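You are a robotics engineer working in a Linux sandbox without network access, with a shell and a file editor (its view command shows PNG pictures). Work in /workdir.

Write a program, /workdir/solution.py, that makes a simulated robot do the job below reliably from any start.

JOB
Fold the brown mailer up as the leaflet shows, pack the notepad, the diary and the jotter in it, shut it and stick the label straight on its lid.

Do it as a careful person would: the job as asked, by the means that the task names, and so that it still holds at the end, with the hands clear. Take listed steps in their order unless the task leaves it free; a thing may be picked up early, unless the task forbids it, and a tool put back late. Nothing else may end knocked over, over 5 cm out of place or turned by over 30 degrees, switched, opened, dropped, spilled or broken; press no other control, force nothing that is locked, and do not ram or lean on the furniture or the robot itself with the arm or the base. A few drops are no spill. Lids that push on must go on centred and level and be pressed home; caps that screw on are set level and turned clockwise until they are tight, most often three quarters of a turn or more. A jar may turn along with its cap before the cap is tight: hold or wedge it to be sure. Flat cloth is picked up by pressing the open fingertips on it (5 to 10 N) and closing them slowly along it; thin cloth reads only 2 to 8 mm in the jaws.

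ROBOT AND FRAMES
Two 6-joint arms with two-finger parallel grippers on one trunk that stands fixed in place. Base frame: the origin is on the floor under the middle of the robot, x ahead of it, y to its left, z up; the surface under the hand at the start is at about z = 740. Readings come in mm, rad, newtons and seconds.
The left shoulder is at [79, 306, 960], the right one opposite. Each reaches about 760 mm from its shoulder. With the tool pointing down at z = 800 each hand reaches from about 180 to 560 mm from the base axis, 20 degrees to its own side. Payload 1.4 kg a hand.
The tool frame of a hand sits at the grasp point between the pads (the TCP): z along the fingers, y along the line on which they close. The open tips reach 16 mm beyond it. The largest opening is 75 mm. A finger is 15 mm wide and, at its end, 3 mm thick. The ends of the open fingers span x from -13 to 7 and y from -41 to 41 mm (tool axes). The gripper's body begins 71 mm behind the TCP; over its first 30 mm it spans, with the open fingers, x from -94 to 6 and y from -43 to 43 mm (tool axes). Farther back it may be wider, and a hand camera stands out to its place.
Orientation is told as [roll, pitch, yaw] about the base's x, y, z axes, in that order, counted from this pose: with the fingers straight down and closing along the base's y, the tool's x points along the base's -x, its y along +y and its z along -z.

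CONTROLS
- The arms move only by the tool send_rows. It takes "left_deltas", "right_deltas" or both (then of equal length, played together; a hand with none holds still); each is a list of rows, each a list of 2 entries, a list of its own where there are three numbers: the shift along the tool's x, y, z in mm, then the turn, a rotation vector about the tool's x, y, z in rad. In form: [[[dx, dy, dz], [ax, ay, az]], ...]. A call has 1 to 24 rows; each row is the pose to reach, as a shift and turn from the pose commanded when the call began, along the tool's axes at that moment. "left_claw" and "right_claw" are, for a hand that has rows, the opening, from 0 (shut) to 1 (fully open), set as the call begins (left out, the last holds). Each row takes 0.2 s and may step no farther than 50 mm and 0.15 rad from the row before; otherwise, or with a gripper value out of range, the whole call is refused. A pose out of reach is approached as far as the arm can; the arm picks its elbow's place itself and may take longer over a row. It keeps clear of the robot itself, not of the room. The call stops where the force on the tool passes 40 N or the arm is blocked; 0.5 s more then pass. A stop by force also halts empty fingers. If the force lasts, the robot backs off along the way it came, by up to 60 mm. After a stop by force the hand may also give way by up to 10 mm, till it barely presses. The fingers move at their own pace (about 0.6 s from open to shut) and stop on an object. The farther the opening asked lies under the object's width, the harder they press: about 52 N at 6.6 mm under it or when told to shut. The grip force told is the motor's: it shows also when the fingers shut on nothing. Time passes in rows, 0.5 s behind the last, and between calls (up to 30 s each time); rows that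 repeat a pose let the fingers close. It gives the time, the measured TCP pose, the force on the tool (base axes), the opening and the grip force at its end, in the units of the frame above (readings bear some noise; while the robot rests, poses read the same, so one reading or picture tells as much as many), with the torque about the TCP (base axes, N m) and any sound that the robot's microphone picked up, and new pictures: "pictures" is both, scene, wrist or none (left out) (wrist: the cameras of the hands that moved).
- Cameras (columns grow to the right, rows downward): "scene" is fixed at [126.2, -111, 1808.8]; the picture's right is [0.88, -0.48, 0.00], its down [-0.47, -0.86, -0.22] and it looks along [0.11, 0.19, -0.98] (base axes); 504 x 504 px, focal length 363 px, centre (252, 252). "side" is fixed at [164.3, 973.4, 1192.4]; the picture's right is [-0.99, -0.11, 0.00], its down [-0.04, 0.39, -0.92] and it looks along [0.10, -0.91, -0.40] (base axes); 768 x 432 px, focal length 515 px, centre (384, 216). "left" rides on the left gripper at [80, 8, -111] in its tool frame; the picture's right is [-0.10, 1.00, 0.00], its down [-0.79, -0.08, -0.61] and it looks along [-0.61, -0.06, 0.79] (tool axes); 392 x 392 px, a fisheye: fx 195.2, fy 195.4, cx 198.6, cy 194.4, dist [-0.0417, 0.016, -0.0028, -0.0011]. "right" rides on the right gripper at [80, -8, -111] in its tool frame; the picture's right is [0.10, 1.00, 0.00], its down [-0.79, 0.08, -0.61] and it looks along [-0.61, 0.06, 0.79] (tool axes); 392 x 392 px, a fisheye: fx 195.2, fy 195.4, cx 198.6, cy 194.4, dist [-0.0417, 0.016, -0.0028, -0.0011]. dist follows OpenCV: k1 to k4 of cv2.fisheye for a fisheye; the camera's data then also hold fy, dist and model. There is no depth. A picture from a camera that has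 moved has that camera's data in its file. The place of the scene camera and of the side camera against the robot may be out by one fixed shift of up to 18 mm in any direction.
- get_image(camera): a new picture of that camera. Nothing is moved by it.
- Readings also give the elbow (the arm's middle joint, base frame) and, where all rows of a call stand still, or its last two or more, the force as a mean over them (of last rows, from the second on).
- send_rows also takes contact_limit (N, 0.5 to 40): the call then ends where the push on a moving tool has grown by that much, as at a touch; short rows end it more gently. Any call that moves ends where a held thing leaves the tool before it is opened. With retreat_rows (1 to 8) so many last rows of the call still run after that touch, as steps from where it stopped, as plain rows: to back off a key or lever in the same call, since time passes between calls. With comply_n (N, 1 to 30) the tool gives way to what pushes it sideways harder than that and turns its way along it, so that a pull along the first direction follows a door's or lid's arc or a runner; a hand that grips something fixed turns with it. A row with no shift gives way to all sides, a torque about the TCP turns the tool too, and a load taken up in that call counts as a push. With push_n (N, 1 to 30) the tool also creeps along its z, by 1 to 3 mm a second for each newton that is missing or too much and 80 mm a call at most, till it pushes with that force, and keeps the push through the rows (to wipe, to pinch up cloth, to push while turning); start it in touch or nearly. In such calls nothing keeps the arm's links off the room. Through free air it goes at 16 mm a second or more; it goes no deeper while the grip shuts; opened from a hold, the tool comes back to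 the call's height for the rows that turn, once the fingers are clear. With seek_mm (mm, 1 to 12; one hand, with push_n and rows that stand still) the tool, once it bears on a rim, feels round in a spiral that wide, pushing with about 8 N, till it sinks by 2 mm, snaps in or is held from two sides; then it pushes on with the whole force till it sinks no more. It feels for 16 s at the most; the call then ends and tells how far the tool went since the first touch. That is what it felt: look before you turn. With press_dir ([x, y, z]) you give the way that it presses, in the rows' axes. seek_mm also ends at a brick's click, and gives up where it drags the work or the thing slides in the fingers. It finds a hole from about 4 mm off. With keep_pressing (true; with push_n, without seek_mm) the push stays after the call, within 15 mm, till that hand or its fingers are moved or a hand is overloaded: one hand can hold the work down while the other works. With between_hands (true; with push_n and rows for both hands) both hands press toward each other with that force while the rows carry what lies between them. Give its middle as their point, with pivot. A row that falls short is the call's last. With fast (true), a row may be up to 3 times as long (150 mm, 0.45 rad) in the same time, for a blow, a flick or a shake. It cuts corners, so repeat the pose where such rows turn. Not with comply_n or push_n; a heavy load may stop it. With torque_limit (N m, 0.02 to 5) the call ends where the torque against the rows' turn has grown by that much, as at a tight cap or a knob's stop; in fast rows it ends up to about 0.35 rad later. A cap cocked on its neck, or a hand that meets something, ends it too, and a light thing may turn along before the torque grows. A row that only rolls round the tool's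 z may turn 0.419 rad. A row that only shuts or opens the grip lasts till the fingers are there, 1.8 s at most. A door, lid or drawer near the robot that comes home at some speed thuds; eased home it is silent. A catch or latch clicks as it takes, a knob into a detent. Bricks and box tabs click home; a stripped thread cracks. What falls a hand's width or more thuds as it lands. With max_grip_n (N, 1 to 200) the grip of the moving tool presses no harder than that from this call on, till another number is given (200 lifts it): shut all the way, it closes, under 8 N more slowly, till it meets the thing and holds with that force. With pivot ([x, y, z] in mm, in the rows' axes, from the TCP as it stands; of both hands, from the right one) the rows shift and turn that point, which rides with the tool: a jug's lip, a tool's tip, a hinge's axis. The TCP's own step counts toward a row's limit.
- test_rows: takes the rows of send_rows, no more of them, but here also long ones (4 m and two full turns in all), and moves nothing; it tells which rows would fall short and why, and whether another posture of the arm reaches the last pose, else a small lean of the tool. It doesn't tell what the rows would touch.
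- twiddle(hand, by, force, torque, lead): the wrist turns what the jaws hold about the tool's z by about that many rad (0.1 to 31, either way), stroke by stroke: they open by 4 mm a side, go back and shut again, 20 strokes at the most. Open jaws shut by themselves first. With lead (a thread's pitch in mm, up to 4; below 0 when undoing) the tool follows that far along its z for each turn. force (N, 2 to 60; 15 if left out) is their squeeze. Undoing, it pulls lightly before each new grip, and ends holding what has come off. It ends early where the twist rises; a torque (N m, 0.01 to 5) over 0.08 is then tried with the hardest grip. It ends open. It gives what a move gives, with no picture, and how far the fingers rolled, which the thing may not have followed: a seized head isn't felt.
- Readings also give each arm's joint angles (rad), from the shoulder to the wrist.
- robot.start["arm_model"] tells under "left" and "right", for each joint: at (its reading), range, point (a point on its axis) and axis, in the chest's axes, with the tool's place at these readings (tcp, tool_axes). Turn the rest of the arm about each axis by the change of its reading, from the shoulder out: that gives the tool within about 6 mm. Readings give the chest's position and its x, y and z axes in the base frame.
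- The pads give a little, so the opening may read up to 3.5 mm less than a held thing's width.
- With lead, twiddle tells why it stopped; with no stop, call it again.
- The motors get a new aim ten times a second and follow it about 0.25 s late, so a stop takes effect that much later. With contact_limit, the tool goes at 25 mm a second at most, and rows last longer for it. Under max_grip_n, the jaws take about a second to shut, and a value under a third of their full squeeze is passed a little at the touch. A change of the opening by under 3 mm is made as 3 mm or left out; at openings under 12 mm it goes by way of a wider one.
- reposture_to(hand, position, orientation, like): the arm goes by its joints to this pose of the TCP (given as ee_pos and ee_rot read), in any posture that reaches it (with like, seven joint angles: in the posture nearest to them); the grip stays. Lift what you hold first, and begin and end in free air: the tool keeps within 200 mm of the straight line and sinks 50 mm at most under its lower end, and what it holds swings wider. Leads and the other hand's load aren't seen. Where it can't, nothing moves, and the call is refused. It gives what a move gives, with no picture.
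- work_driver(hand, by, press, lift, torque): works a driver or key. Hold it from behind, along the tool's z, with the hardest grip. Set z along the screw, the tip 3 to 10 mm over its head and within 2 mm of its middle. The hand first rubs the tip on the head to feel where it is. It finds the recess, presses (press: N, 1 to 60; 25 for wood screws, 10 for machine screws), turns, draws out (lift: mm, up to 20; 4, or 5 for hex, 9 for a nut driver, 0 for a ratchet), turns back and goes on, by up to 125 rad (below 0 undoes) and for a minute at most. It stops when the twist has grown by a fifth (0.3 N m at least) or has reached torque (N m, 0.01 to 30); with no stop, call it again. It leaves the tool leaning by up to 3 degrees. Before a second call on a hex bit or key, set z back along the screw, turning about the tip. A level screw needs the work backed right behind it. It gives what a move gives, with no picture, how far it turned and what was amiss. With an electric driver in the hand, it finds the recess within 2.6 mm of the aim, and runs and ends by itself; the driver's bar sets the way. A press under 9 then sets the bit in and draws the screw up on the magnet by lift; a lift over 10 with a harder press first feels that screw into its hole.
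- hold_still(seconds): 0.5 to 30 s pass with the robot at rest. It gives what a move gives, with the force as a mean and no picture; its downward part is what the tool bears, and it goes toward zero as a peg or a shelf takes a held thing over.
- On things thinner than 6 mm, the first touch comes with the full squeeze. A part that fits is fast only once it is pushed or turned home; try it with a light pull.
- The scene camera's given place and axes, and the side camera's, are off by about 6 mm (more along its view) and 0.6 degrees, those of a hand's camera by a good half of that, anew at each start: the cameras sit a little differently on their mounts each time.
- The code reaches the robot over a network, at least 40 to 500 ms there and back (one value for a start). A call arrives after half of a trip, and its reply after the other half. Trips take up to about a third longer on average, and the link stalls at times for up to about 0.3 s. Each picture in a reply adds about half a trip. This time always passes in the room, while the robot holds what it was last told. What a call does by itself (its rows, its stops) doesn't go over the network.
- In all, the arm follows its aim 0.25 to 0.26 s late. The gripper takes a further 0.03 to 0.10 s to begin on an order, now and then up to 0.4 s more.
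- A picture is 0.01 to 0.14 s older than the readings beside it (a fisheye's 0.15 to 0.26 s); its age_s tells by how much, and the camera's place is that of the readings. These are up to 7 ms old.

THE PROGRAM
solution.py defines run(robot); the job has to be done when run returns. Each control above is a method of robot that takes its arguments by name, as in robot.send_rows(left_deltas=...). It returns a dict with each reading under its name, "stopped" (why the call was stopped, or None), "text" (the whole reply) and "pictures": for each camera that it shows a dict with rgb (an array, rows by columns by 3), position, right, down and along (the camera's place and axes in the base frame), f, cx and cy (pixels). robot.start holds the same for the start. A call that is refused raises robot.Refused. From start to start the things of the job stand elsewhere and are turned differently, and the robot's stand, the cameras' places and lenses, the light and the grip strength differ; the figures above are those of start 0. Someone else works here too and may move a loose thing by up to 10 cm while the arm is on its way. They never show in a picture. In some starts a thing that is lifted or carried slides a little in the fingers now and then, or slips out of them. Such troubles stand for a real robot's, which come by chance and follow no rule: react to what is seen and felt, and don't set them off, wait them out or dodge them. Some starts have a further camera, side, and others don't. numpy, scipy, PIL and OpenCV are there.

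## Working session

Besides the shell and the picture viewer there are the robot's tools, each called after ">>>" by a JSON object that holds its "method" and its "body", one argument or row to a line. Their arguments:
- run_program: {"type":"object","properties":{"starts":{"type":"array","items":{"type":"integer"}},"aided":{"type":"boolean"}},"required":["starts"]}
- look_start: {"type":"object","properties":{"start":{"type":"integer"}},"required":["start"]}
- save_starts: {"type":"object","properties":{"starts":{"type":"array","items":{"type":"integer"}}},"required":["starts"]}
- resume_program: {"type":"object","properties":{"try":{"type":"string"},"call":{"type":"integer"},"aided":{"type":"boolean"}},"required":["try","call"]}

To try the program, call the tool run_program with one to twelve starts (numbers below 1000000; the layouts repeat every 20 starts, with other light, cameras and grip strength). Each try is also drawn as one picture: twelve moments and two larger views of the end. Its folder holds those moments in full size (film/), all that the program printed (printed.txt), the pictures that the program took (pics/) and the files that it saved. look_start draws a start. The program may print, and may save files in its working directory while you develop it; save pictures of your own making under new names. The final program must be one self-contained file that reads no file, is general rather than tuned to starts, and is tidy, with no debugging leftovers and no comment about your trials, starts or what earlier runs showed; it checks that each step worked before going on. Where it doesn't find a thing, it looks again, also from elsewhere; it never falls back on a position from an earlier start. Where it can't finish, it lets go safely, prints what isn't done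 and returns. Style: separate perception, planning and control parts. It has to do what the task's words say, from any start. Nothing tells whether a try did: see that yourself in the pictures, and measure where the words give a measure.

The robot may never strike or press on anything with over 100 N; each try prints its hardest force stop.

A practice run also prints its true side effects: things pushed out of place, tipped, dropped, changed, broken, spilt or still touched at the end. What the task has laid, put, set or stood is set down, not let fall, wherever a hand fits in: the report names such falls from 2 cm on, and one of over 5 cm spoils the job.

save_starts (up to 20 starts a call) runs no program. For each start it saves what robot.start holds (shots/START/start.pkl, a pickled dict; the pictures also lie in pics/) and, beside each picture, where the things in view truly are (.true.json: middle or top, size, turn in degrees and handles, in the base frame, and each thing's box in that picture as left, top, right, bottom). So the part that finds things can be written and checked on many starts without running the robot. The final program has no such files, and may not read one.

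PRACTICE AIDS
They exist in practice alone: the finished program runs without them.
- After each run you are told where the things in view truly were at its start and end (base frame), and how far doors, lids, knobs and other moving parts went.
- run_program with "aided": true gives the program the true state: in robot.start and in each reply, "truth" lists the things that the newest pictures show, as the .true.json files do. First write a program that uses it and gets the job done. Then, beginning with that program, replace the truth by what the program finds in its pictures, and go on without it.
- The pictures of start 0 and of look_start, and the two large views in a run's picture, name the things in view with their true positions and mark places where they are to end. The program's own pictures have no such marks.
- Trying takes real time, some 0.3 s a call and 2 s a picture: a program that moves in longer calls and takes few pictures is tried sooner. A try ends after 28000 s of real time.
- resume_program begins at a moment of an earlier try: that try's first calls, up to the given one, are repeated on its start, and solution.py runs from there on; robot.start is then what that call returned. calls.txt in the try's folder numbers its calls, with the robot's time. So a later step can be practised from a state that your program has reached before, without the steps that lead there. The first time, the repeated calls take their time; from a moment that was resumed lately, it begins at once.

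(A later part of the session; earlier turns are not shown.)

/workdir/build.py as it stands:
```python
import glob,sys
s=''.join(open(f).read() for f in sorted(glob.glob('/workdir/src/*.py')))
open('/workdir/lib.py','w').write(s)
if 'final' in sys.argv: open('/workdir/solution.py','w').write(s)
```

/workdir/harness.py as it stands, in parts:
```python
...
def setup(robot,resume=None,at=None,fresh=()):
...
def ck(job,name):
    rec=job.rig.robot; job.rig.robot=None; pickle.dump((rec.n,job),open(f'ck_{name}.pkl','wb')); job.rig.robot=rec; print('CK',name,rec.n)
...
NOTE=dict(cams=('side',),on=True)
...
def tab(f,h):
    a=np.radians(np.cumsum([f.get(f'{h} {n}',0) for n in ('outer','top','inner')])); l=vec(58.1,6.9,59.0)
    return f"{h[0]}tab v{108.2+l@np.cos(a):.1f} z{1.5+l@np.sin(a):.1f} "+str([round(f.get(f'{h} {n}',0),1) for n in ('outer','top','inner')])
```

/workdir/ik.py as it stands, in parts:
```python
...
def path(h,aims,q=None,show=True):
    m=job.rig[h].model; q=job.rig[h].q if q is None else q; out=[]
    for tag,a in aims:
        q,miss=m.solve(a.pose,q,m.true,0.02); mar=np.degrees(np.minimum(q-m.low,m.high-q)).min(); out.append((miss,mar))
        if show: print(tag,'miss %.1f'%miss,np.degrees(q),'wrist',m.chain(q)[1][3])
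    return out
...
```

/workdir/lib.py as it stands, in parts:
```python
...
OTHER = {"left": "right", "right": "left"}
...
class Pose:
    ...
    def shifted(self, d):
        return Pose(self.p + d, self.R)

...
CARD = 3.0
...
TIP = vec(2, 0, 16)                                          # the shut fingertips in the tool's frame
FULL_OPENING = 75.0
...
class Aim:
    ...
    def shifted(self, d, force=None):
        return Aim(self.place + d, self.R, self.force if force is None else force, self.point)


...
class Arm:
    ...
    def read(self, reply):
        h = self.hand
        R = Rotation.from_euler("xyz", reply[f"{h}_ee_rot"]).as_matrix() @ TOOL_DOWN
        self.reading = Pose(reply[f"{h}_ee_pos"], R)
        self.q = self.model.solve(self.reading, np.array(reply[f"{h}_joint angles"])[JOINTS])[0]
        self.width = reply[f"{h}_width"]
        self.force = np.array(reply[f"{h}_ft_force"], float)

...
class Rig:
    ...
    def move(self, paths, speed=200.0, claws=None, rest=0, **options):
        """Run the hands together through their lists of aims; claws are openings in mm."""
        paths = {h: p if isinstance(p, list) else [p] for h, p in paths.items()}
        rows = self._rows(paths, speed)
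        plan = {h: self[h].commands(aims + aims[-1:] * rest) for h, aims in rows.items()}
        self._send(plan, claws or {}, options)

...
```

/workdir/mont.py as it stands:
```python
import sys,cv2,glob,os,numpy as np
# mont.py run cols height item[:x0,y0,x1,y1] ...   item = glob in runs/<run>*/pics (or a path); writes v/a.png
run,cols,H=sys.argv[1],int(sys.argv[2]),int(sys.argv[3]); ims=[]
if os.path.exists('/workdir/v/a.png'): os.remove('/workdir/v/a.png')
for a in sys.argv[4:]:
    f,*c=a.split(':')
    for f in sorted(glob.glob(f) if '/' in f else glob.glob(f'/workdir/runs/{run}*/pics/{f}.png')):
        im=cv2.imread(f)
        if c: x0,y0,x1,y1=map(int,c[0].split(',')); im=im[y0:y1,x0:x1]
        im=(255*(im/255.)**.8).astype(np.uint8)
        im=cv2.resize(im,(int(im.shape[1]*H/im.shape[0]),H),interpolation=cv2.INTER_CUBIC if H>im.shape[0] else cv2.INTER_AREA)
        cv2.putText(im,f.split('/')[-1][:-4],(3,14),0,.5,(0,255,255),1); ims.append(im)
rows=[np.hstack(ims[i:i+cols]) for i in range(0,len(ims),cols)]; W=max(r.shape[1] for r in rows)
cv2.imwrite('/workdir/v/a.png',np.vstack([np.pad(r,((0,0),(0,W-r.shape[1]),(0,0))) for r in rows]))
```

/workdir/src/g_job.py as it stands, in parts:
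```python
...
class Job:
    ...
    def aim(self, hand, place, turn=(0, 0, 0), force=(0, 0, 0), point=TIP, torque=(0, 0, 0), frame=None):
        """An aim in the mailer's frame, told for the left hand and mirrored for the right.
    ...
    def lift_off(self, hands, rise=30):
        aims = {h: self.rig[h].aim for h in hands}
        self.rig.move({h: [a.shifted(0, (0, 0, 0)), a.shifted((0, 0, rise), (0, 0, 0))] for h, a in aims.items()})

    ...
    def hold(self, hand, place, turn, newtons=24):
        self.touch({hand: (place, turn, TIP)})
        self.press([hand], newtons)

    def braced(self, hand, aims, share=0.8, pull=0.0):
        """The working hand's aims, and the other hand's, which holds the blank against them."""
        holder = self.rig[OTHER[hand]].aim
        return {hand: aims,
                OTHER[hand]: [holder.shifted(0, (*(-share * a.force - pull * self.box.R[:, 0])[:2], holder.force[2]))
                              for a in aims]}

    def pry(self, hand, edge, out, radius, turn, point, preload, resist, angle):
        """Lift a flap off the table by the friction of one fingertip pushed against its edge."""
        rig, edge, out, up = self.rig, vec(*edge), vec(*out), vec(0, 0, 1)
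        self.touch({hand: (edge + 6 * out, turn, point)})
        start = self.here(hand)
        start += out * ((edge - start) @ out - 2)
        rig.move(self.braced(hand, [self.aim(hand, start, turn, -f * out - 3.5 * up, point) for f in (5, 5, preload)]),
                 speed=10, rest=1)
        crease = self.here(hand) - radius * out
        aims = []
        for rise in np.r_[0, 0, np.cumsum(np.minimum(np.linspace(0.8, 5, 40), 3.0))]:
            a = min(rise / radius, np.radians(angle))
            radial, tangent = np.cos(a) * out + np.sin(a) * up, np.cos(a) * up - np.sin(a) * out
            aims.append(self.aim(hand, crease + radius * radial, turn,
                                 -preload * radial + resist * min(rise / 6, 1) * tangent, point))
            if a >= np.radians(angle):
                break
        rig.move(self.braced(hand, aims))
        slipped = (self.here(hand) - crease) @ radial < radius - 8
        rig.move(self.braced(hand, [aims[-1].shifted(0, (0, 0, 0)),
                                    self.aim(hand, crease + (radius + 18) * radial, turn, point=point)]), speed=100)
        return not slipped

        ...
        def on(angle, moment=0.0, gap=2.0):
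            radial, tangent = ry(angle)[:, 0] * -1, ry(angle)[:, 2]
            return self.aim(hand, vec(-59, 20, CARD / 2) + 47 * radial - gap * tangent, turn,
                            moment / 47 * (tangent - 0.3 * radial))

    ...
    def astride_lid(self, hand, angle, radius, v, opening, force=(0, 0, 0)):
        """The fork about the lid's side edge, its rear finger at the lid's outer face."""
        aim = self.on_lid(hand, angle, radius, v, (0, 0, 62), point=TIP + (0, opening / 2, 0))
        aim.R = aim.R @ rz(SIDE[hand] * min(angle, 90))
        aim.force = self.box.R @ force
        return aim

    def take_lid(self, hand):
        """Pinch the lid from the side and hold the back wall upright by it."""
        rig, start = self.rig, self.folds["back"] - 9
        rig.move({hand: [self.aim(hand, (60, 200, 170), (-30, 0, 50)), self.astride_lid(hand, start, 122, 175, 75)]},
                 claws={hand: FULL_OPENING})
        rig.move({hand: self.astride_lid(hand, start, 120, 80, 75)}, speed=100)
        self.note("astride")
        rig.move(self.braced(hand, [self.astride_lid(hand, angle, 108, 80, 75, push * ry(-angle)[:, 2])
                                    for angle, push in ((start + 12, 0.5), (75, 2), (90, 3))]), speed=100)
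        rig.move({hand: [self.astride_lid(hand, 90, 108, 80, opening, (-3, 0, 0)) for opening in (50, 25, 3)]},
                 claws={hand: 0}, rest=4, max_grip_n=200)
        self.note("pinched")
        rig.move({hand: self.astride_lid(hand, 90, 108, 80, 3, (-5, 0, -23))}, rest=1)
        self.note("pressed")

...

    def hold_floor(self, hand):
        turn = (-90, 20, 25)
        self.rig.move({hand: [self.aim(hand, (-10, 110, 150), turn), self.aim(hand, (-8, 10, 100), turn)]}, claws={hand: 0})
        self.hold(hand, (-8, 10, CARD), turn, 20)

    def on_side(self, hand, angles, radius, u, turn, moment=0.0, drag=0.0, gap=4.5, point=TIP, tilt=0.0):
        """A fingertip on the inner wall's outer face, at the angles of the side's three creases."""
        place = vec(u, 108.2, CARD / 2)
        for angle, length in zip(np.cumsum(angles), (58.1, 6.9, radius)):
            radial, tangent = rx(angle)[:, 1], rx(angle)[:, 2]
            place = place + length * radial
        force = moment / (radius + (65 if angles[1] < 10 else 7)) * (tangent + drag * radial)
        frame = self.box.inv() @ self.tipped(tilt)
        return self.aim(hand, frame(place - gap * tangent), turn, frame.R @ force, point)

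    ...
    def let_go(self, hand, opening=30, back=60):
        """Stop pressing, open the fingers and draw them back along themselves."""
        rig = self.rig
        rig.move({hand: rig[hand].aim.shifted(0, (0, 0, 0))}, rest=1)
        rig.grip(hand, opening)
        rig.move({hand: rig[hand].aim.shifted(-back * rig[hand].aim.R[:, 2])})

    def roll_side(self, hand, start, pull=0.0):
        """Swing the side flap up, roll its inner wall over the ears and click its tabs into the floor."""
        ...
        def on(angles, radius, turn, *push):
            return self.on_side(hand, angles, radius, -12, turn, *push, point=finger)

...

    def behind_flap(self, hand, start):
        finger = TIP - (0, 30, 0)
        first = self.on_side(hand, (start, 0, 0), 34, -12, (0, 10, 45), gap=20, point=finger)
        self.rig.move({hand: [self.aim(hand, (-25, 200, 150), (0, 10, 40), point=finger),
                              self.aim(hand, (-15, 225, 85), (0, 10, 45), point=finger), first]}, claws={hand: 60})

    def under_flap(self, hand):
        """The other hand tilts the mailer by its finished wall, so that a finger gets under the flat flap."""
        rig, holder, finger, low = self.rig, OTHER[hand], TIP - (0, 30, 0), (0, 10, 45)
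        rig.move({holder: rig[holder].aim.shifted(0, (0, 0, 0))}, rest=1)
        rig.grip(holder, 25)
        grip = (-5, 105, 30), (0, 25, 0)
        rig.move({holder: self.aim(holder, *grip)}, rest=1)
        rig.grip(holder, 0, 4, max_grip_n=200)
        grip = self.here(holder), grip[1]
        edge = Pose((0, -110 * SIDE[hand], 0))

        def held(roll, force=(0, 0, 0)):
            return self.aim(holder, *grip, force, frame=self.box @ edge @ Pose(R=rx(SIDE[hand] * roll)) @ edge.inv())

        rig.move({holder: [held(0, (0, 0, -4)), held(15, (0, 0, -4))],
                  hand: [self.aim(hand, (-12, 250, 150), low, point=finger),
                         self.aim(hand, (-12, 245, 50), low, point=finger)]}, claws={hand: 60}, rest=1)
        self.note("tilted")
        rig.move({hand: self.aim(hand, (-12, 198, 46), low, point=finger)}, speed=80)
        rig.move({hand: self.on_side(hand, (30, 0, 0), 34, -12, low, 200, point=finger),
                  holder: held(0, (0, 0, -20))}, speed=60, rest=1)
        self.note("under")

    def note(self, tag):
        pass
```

View /workdir/v/a.png

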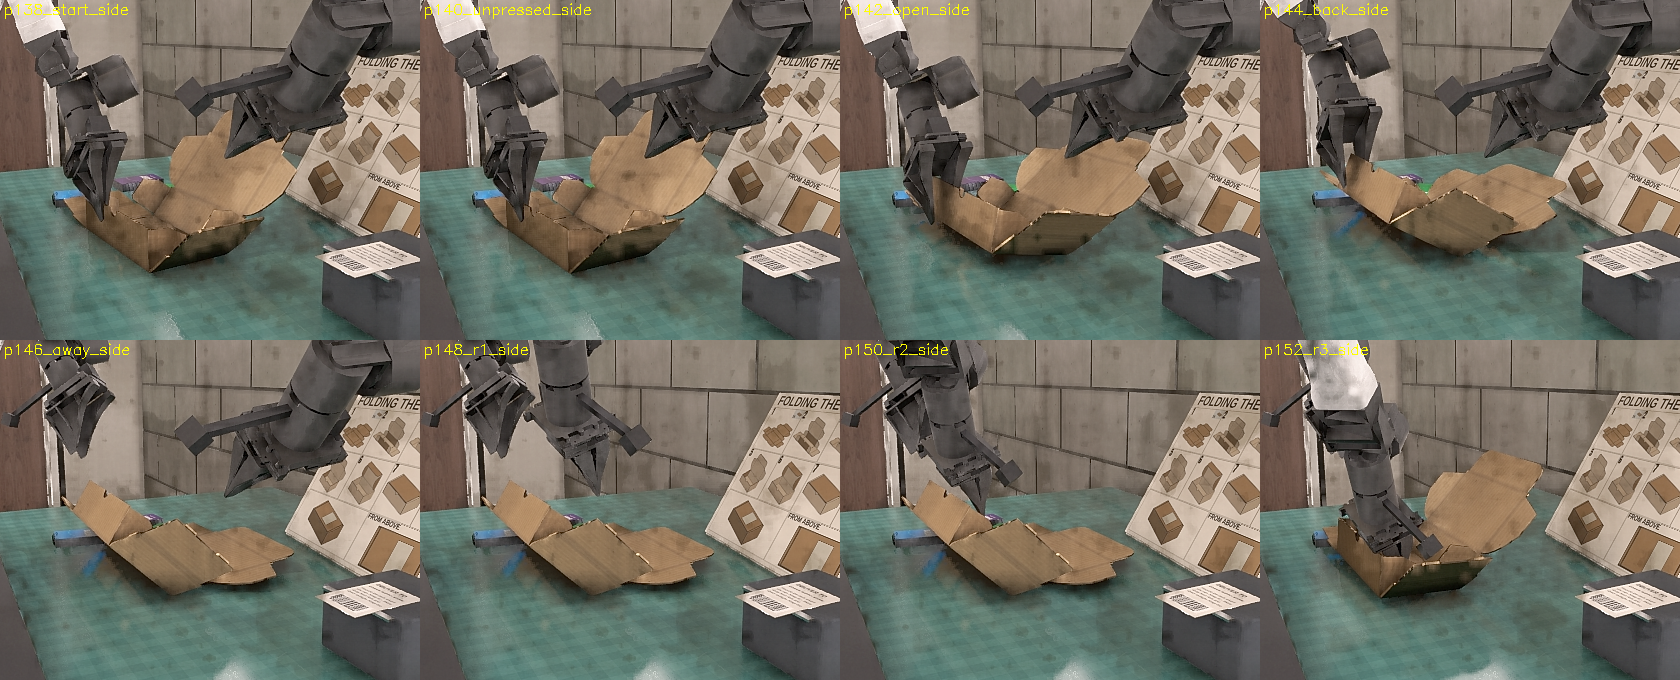

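```bash
cd /workdir
python3 - <<'E'
s=open('src/g_job.py').read()
i=s.index("    def hold_floor("); j=s.index("    def on_side(")
s=s[:i]+'''    def hold_floor(self, hand):
        turn = (0, 30, 20)
        self.rig.move({hand: [self.aim(hand, (-15, 130, 140), turn), self.aim(hand, (-14, 50, 90), turn)]}, claws={hand: 0})
        self.hold(hand, (-14, 50, CARD), turn, 18)

'''+s[j:]
open('src/g_job.py','w').write(s)
E
python3 build.py; cat > solution.py <<'E'
import sys
sys.path.insert(0,'/workdir')
from harness import *
@guard
def run(robot):
    job,rec=setup(robot,('080','flap')); rig=job.rig
    A=job.aim; here=job.here; L,R='left','right'
    NOTE['on']=False
    job.hold_floor(R); job.let_go(L); rig.move({L:A(L,(-30,180,170),(-45,10,40))})
    job.locate(); ck(job,'floor')
    job.take_lid(L); job.lift_off([R],120); job.locate(); ck(job,'lid')
    NOTE['on']=True
    job.behind_flap(R,39); print(job.roll_side(R,39,5),tab(job.tf,R)); ck(job,'right')
    job.let_go(L,50,110); job.locate()
    job.under_flap(L); print(job.roll_side(L,30),tab(job.tf,L)); ck(job,'left')
E
```

```text
(no output)
```

>>> {"method": "resume_program", "body": {
  "try": "runs/080_start15",
  "call": 137,
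  "aided": true
}}

```text
start 15: the program ran to its end; ended at 271 s after 23 calls; force stops 1, the hardest at 40 N; side effects: order box lid is still touched; order box left dust is still touched; picture: runs/082_start15/film.png
truly, at the start (base frame, mm): brown mailer middle [322.0, -11.0, 741.0], turned -82.0 degrees; notepad middle [342.0, 322.0, 748.0], turned -13.0 degrees; brown mailer inside top [326.0, -10.0, 743.0], turned -82.0 degrees; diary middle [472.0, 390.0, 748.0], turned 6.0 degrees; jotter middle [472.0, 270.0, 748.0], turned -127.0 degrees; label middle [506.0, -268.0, 815.0], turned -88.0 degrees; brown mailer front wall middle [235.0, -23.0, 741.0], turned to 0.0 degrees (shut 90.0, open 0.0); brown mailer left inner wall middle [295.0, 189.0, 741.0], turned to 0.0 degrees (shut 90.0, open 0.0); brown mailer right front ear middle [254.0, -153.0, 741.0], turned to -0.0 degrees (shut 90.0, open 0.0); brown mailer right outer wall middle [341.0, -147.0, 741.0], turned to 0.0 degrees (shut 90.0, open 0.0); brown mailer left wall top middle [299.0, 157.0, 741.0], turned to 0.0 degrees (shut 90.0, open 0.0); brown mailer left back ear middle [390.0, 131.0, 741.0], turned to 0.0 degrees (shut 90.0, open 0.0); brown mailer left front ear middle [219.0, 107.0, 741.0], turned to -0.0 degrees (shut 90.0, open 0.0); brown mailer back wall middle [410.0, 1.0, 741.0], turned to -0.0 degrees (shut 90.0, open 0.0); brown mailer left outer wall middle [304.0, 125.0, 741.0], turned to 0.0 degrees (shut 90.0, open 0.0); brown mailer right wall top middle [345.0, -179.0, 741.0], turned to 0.0 degrees (shut 90.0, open 0.0)
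truly, at the end (base frame, mm): brown mailer middle [376.0, 77.0, 742.0], turned -80.0 degrees; notepad middle [335.0, 333.0, 748.0], turned -8.0 degrees; brown mailer inside top [380.0, 78.0, 744.0], turned -80.0 degrees; diary middle [472.0, 390.0, 748.0], turned 6.0 degrees; jotter middle [484.0, 291.0, 748.0], turned -139.0 degrees; label middle [506.0, -268.0, 815.0], turned -88.0 degrees; brown mailer left lid wing middle [419.0, 205.0, 858.0], turned to 3.7 degrees (shut 90.0, open 0.0); brown mailer right inner wall middle [406.0, -100.0, 802.0], turned to 1.3 degrees (shut 90.0, open 0.0); brown mailer right wall top middle [402.0, -77.0, 781.0], turned to 1.2 degrees (shut 90.0, open 0.0); brown mailer lid middle [440.0, 89.0, 858.0], turned to 1.7 degrees (shut 90.0, open 0.0); brown mailer left back ear middle [393.0, 187.0, 771.0], turned to 88.8 degrees (shut 90.0, open 0.0); brown mailer right outer wall middle [398.0, -52.0, 761.0], turned to 38.3 degrees (shut 90.0, open 0.0); brown mailer tuck flap middle [443.0, 90.0, 940.0], turned to 0.0 degrees (shut 90.0, open 0.0); brown mailer back wall middle [436.0, 88.0, 771.0], turned to 86.2 degrees (shut 90.0, open 0.0); brown mailer left front ear middle [326.0, 176.0, 770.0], turned to 89.3 degrees (shut 90.0, open 0.0); brown mailer right front ear middle [360.0, -31.0, 771.0], turned to 89.7 degrees (shut 90.0, open 0.0)
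truly, parts that move: brown mailer front wall turns from 90 (shut) to 0 (open) degrees: 0 at the start, 0 to 90.6 on the way, 89.2 at the end; brown mailer left inner wall turns from 90 (shut) to 0 (open) degrees: 0 at the start, 0 to 2.1 on the way, 2.1 at the end; brown mailer right front ear turns from 90 (shut) to 0 (open) degrees: -0 at the start, -0 to 89.8 on the way, 89.7 at the end; brown mailer right outer wall turns from 90 (shut) to 0 (open) degrees: 0 at the start, 0 to 38.8 on the way, 38.3 at the end; brown mailer left wall top turns from 90 (shut) to 0 (open) degrees: 0 at the start, 0 to 2.5 on the way, 2.5 at the end; brown mailer left back ear turns from 90 (shut) to 0 (open) degrees: 0 at the start, 0 to 88.9 on the way, 88.8 at the end; brown mailer left front ear turns from 90 (shut) to 0 (open) degrees: -0 at the start, -0 to 89.4 on the way, 89.3 at the end; brown mailer back wall turns from 90 (shut) to 0 (open) degrees: -0 at the start, -0 to 92.3 on the way, 86.2 at the end
```

```bash
cd /workdir && cat runs/082*/log.txt;  python3 mont.py 082 5 280 'p*_side:180,60,600,400'
```

```text
resumed at 137 off 0.3
  TRUE[147] loc [388.4  74.7   0.4] ypr [ 8.6 -0.2 -0. ] back=50 front=89 Lbe=89 Lfe=89 Li=2 Rbe=90 Rfe=90 Ri=1 Ro=39 Rt=1 | ~Lo=5 Lt=4 Lw=13
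CK floor 147
  TRUE[155] loc [378.3  78.3   0.9] ypr [10.3  0.2 -0. ] back=88 front=89 Lbe=89 Lfe=89 Lw=3 Rbe=90 Rfe=90 | ~Li=2 Lo=5 Lt=4 Ri=1 Ro=39 Rt=1
CK lid 155
   [157] stopped in row 3 (right hand): the force on the tool passed its limit at 40 N (the readings are from after the stop); the commanded pose is now the measured one
EXC Blocked stopped in row 3 (right hand): the force on the tool passed its limit at 40 N (the readings are from after the stop); the commanded pose is now the measured one [('run', 13), ('roll_side', 1062), ('move', 648), ('_send', 717)]
 [157] at exc l [ 68.9  74.  111.8] e[0. 0. 0.] r0 F[1.3 0.2 2.7] w2 | r [  -7.6 -224.4   53.7] e[0. 0. 0.] r0 F[-0.  -0.2  0.2] w60
  TRUE[160] exc ([376.0, 77.0, 742.0], 10.0, 0) back=86 Lbe=89 Lfe=89 Lw=4 lid=2 Rfe=90 Ri=1 Ro=38 Rt=1
```

View /workdir/v/a.png

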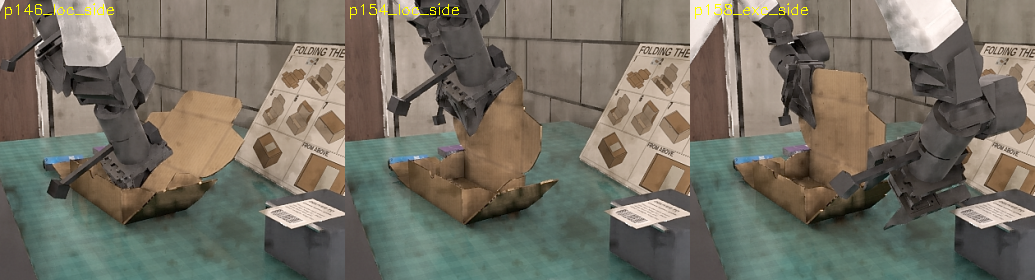

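```bash
cd /workdir
python3 - <<'E'
s=open('src/g_job.py').read()
s=s.replace('''        rig.move(self.braced(hand, [
            on((start, 0, 0), 34, (0, 10, 45), 0, 0, 4.5), on((65, 0, 0), 30, (0, 20, 42), 180, 0, 4.5),
            on((88, 3, 3), 22, (0, 28, 35), 300, 0, 4.5)], 0.6, pull), speed=80, rest=1)
''','''        rig.move(self.braced(hand, [self.on_side(hand, (start, 0, 0), 42, -12, (0, 10, 42), 60),
                                    self.on_side(hand, (62, 0, 0), 30, -12, (0, 20, 42), 180)], 0.6, pull), speed=80)
        rig.move(self.braced(hand, [on((88, 3, 3), 22, (0, 28, 35), 300, 0, 4.5)], 0.6, pull), claws={hand: 60}, rest=1)
''')
i=s.index("    def behind_flap("); j=s.index("    def under_flap(")
s=s[:i]+'''    def behind_flap(self, hand):
        turn = (0, 10, 42)
        self.rig.move({hand: [self.aim(hand, place, turn) for place in ((-25, 200, 150), (-15, 228, 95), (-12, 218, 64))]},
                      claws={hand: 0})

'''+s[j:]
s=s.replace('''        rig, holder, finger, low = self.rig, OTHER[hand], TIP - (0, 30, 0), (0, 10, 45)
        rig.move({holder: rig[holder].aim.shifted(0, (0, 0, 0))}, rest=1)''','''        rig, holder, finger, low = self.rig, OTHER[hand], TIP, (0, 10, 45)
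        rig.move({holder: rig[holder].aim.shifted(0, (0, 0, 0))}, rest=1)''').replace("point=finger)]}, claws={hand: 60}, rest=1)\n        self.note(\"tilted\")","point=finger)]}, claws={hand: 0}, rest=1)\n        self.note(\"tilted\")")
s=s.replace('''self.astride_lid(hand, start, 122, 175, 75)]},
                 claws={hand: FULL_OPENING})''','''self.astride_lid(hand, start, 122, 175, 56)]},
                 claws={hand: 56})''').replace("start, 120, 80, 75)","start, 120, 80, 56)").replace("angle, 108, 80, 75, push","angle, 108, 80, 56, push").replace('''for opening in (50, 25, 3)]},
                 claws={hand: 0}, rest=4, max_grip_n=200)''','''for opening in (28, 3)]},
                 claws={hand: 0}, rest=5, max_grip_n=50)''')
open('src/g_job.py','w').write(s)
E
python3 build.py; python3 - <<'E'
s=open('solution.py').read()
s=s.replace("('080','flap')","('082','floor')").replace("behind_flap(R,39)","behind_flap(R)")
i=s.index("    job.hold_floor(R)"); j=s.index("    job.take_lid(L)")
open('solution.py','w').write(s[:i]+s[j:])
E
```

```text
(no output)
```

>>> {"method": "resume_program", "body": {
  "try": "runs/082_start15",
  "call": 147,
  "aided": true
}}

```text
start 15: the program ran to its end; ended at 315 s after 44 calls; force stops 0; side effects: order box right side is still touched; order box right inner is still touched; order box left side is still touched; order box left inner is still touched; picture: runs/083_start15/film.png
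truly, at the start (base frame, mm): brown mailer middle [322.0, -11.0, 741.0], turned -82.0 degrees; notepad middle [342.0, 322.0, 748.0], turned -13.0 degrees; brown mailer inside top [326.0, -10.0, 743.0], turned -82.0 degrees; diary middle [472.0, 390.0, 748.0], turned 6.0 degrees; jotter middle [472.0, 270.0, 748.0], turned -127.0 degrees; label middle [506.0, -268.0, 815.0], turned -88.0 degrees; brown mailer front wall middle [235.0, -23.0, 741.0], turned to 0.0 degrees (shut 90.0, open 0.0); brown mailer left inner wall middle [295.0, 189.0, 741.0], turned to 0.0 degrees (shut 90.0, open 0.0); brown mailer right front ear middle [254.0, -153.0, 741.0], turned to -0.0 degrees (shut 90.0, open 0.0); brown mailer right outer wall middle [341.0, -147.0, 741.0], turned to 0.0 degrees (shut 90.0, open 0.0); brown mailer left wall top middle [299.0, 157.0, 741.0], turned to 0.0 degrees (shut 90.0, open 0.0); brown mailer left back ear middle [390.0, 131.0, 741.0], turned to 0.0 degrees (shut 90.0, open 0.0); brown mailer left front ear middle [219.0, 107.0, 741.0], turned to -0.0 degrees (shut 90.0, open 0.0); brown mailer back wall middle [410.0, 1.0, 741.0], turned to -0.0 degrees (shut 90.0, open 0.0); brown mailer left outer wall middle [304.0, 125.0, 741.0], turned to 0.0 degrees (shut 90.0, open 0.0); brown mailer right wall top middle [345.0, -179.0, 741.0], turned to 0.0 degrees (shut 90.0, open 0.0)
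truly, at the end (base frame, mm): brown mailer middle [385.0, 72.0, 741.0], turned -82.0 degrees; notepad middle [335.0, 333.0, 748.0], turned -8.0 degrees; diary middle [472.0, 390.0, 748.0], turned 6.0 degrees; jotter middle [484.0, 291.0, 748.0], turned -139.0 degrees; label middle [506.0, -268.0, 815.0], turned -88.0 degrees; brown mailer left front ear middle [335.0, 171.0, 771.0], turned to 89.6 degrees (shut 90.0, open 0.0); brown mailer right wall top middle [400.0, -31.0, 800.0], turned to 83.1 degrees (shut 90.0, open 0.0); brown mailer right inner wall middle [400.0, -29.0, 772.0], turned to 97.4 degrees (shut 90.0, open 0.0); brown mailer right outer wall middle [401.0, -35.0, 771.0], turned to 90.3 degrees (shut 90.0, open 0.0); brown mailer right front ear middle [366.0, -37.0, 771.0], turned to 89.8 degrees (shut 90.0, open 0.0); brown mailer left inner wall middle [370.0, 173.0, 773.0], turned to 108.7 degrees (shut 90.0, open 0.0); brown mailer left outer wall middle [369.0, 179.0, 771.0], turned to 90.0 degrees (shut 90.0, open 0.0); brown mailer left wall top middle [370.0, 176.0, 801.0], turned to 71.4 degrees (shut 90.0, open 0.0); brown mailer left back ear middle [404.0, 181.0, 771.0], turned to 89.6 degrees (shut 90.0, open 0.0); brown mailer right lid wing middle [467.0, -36.0, 858.0], turned to 0.5 degrees (shut 90.0, open 0.0); brown mailer front wall middle [325.0, 63.0, 770.0], turned to 86.7 degrees (shut 90.0, open 0.0)
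truly, parts that move: brown mailer front wall turns from 90 (shut) to 0 (open) degrees: 0 at the start, 0 to 90.6 on the way, 86.7 at the end; brown mailer left inner wall turns from 90 (shut) to 0 (open) degrees: 0 at the start, 0 to 109.2 on the way, 108.7 at the end; brown mailer right front ear turns from 90 (shut) to 0 (open) degrees: -0 at the start, -0 to 90 on the way, 89.8 at the end; brown mailer right outer wall turns from 90 (shut) to 0 (open) degrees: 0 at the start, 0 to 90.4 on the way, 90.3 at the end; brown mailer left wall top turns from 90 (shut) to 0 (open) degrees: 0 at the start, 0 to 98 on the way, 71.4 at the end; brown mailer left back ear turns from 90 (shut) to 0 (open) degrees: 0 at the start, 0 to 89.6 on the way, 89.6 at the end; brown mailer left front ear turns from 90 (shut) to 0 (open) degrees: -0 at the start, -0 to 89.6 on the way, 89.6 at the end; brown mailer back wall turns from 90 (shut) to 0 (open) degrees: -0 at the start, -0 to 92.3 on the way, 88.7 at the end
```

```bash
cd /workdir && cat runs/083*/log.txt;  python3 mont.py 083 5 280 'p*_side:180,60,600,400'
```

```text
resumed at 147 off 1.2
  TRUE[155] loc [383.8  76.9   0.8] ypr [9.8 0.1 0. ] back=91 front=89 Lbe=89 Lfe=89 Lw=3 lid=-2 Rbe=90 Rfe=90 | ~Li=2 Lo=5 Lt=4 Ri=1 Ro=39 Rt=1
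CK lid 155
 [158] up l [ 59.1  80.6 101.2] e[-7.3  4.9 -8.3] r3 F[ 0.5  1.7 23.7] w2 | r [ -15.  -104.4   94. ] e[-3.   8.7  5.3] r2 F[ 2.9 -1.5 -0.5] w60
  TRUE[159] up [381.9  76.9   0.8] ypr [9.1 0.1 0. ] Lbe=89 Lw=3 lid=-2 Rbe=90 Rfe=90 Ri=4 Ro=90 Rt=5 | ~back=91 front=89 Lfe=89 Li=2 Lo=5 Lt=4
 [160] down l [ 59.7  80.8 101.8] e[-6.6  5.1 -7.7] r3 F[ 2.5  0.4 24.5] w2 | r [-14.5 -79.1  20. ] e[-6.5 -3.1 -5. ] r2 F[0.  1.2 3.3] w60
  TRUE[161] down [381.8  76.9   0.5] ypr [ 8.9 -0.1 -0. ] front=89 Lbe=89 Lw=4 lid=-2 Rbe=90 Rfe=90 Ri=50 Ro=90 Rt=99 | ~back=91 Lfe=89 Li=2 Lo=5 Lt=4
 [162] squeezed l [ 60.8  80.8 101.9] e[-5.5  5.1 -7.6] r3 F[ 3.1 -1.1 22.4] w2 | r [ -13.9 -105.5   19.9] e[-5.9 -0.5 -2.1] r1 F[-1.8 -1.2  3.9] w8
  TRUE[163] squeezed [381.5  76.2   0.5] ypr [ 9.4 -0.1  0.1] front=88 Lbe=89 Lw=3 lid=1 Rbe=90 Rfe=90 Ri=105 Ro=90 Rt=75 | ~back=88 Lfe=89 Li=2 Lo=5 Lt=4
   [165] heard: click, click
 [165] slid l [ 60.9  80.6 102. ] e[-5.5  4.9 -7.5] r3 F[ 2.3 -1.4 24.6] w2 | r [ -18.7 -109.3    9.4] e[ -4.8  -3.8 -10.4] r1 F[ 0.2  0.9 17.4] w9
  TRUE[166] slid [381.5  76.2   0.4] ypr [ 9.5 -0.1  0. ] front=88 Lbe=89 Lw=3 lid=1 Rbe=90 Rfe=90 Ri=98 Ro=90 Rt=83 | ~back=89 Lfe=89 Li=2 Lo=5 Lt=4
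True rtab v101.9 z1.5 [89.6, 82.8, 97.7]
CK right 166
  TRUE[171] loc [381.3  76.1   1.5] ypr [ 9.5 -0.1  0.6] back=89 front=88 Lbe=89 Lw=9 Rbe=90 Rfe=90 Ri=98 Ro=90 Rt=83 | ~Lfe=89 Li=2 Lo=5 Lt=4
 [176] tilted l [-13.6 245.5  50. ] e[-1.6  0.5  0. ] r0 F[-0.3  1.2  2. ] w0 | r [  -4.7 -112.5   29.3] e[-0.1  0.2 -0.9] r0 F[3.5 2.3 1.7] w9
  TRUE[177] tilted [380.   74.5  29.1] ypr [ 9.5  0.  15.4] back=89 front=88 Li=1 Lt=1 Rbe=90 Rfe=90 Ri=98 Ro=90 Rt=83 | ~Lbe=89 Lfe=89 Lw=9
 [179] under l [-13.1 194.8  48.2] e[-1.1 -1.4  1.1] r0 F[ 2.7  3.5 -2. ] w0 | r [  -6.8 -104.7   28.5] e[-2.2  0.  -1.4] r1 F[-2.9 -3.  21.3] w9
  TRUE[180] under [379.9  78.1   2.7] ypr [ 9.4 -0.1  1.1] Lfe=89 Li=9 Lo=23 Lt=10 Rbe=90 Rfe=90 Ri=98 Ro=90 Rt=83 | ~back=89 front=88 Lbe=89 Lw=9
 [182] up l [ -2.7 129.6  85.5] e[ 9.3 16.5 -3.2] r4 F[ 2.7 13.9  2.1] w59 | r [  -5.1 -110.2   28.5] e[-0.5 -5.5 -1.4] r1 F[-2.5 -6.4 21.8] w9
  TRUE[183] up [385.2  71.7   1.3] ypr [8.2 0.1 0.5] Lbe=89 Lfe=89 Lo=71 Lt=2 Rbe=90 Rfe=90 Ri=97 Ro=90 Rt=83 | ~back=87 front=88 Lw=9
 [184] down l [-10.5  78.7  22. ] e[-2.5  2.7 -3. ] r1 F[-0.1 -1.5  3.5] w60 | r [  -5.1 -111.6   27.8] e[-0.5 -6.9 -2.1] r2 F[ 0.4 -0.5 21.5] w9
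  TRUE[185] down [385.   71.6   0.4] ypr [ 8.5 -0.1  0. ] Lbe=90 Lfe=89 Li=56 Lo=89 Lt=98 Rbe=90 Rfe=90 Ri=97 Ro=90 Rt=83 | ~back=86 front=88 Lw=9
 [186] squeezed l [ -9.5 101.5  21.9] e[-1.5 -3.5 -0.1] r1 F[-2.   0.5  3.6] w8 | r [  -4.5 -111.4   28. ] e[ 0.1 -6.6 -2. ] r2 F[-0.8  0.1 21.5] w9
  TRUE[187] squeezed [385.   71.9   0.5] ypr [ 8.4  0.1 -0. ] Lbe=90 Lfe=90 Li=109 Lo=90 Lt=71 Rbe=90 Rfe=90 Ri=97 Ro=90 Rt=83 | ~back=86 front=86 Lw=9
   [188] left hand out of reach, approached as far as the arm can: row 6 (row 6: the arm would meet the robot's body; short by 7.0 mm and 0.017 rad)
EXC Blocked left hand out of reach, approached as far as the arm can: row 6 (row 6: the arm would meet the robot's body; short by 7.0 mm and 0.017 rad) [('run', 13), ('roll_side', 1075), ('move', 648), ('_send', 717)]
 [188] at exc l [-11.7 101.8  20.6] e[0. 0. 0.] r0 F[-3.4  3.  18.5] w8 | r [  -4.4 -111.5   28.1] e[ 0.2 -6.8 -1.9] r2 F[-0.1  0.1 19.8] w9
  TRUE[191] exc ([385.0, 72.0, 741.0], 8.0, 0) Lbe=90 Lfe=90 Li=109 Lo=90 Lt=71 Rbe=90 Rfe=90 Ri=97 Ro=90 Rt=83
```

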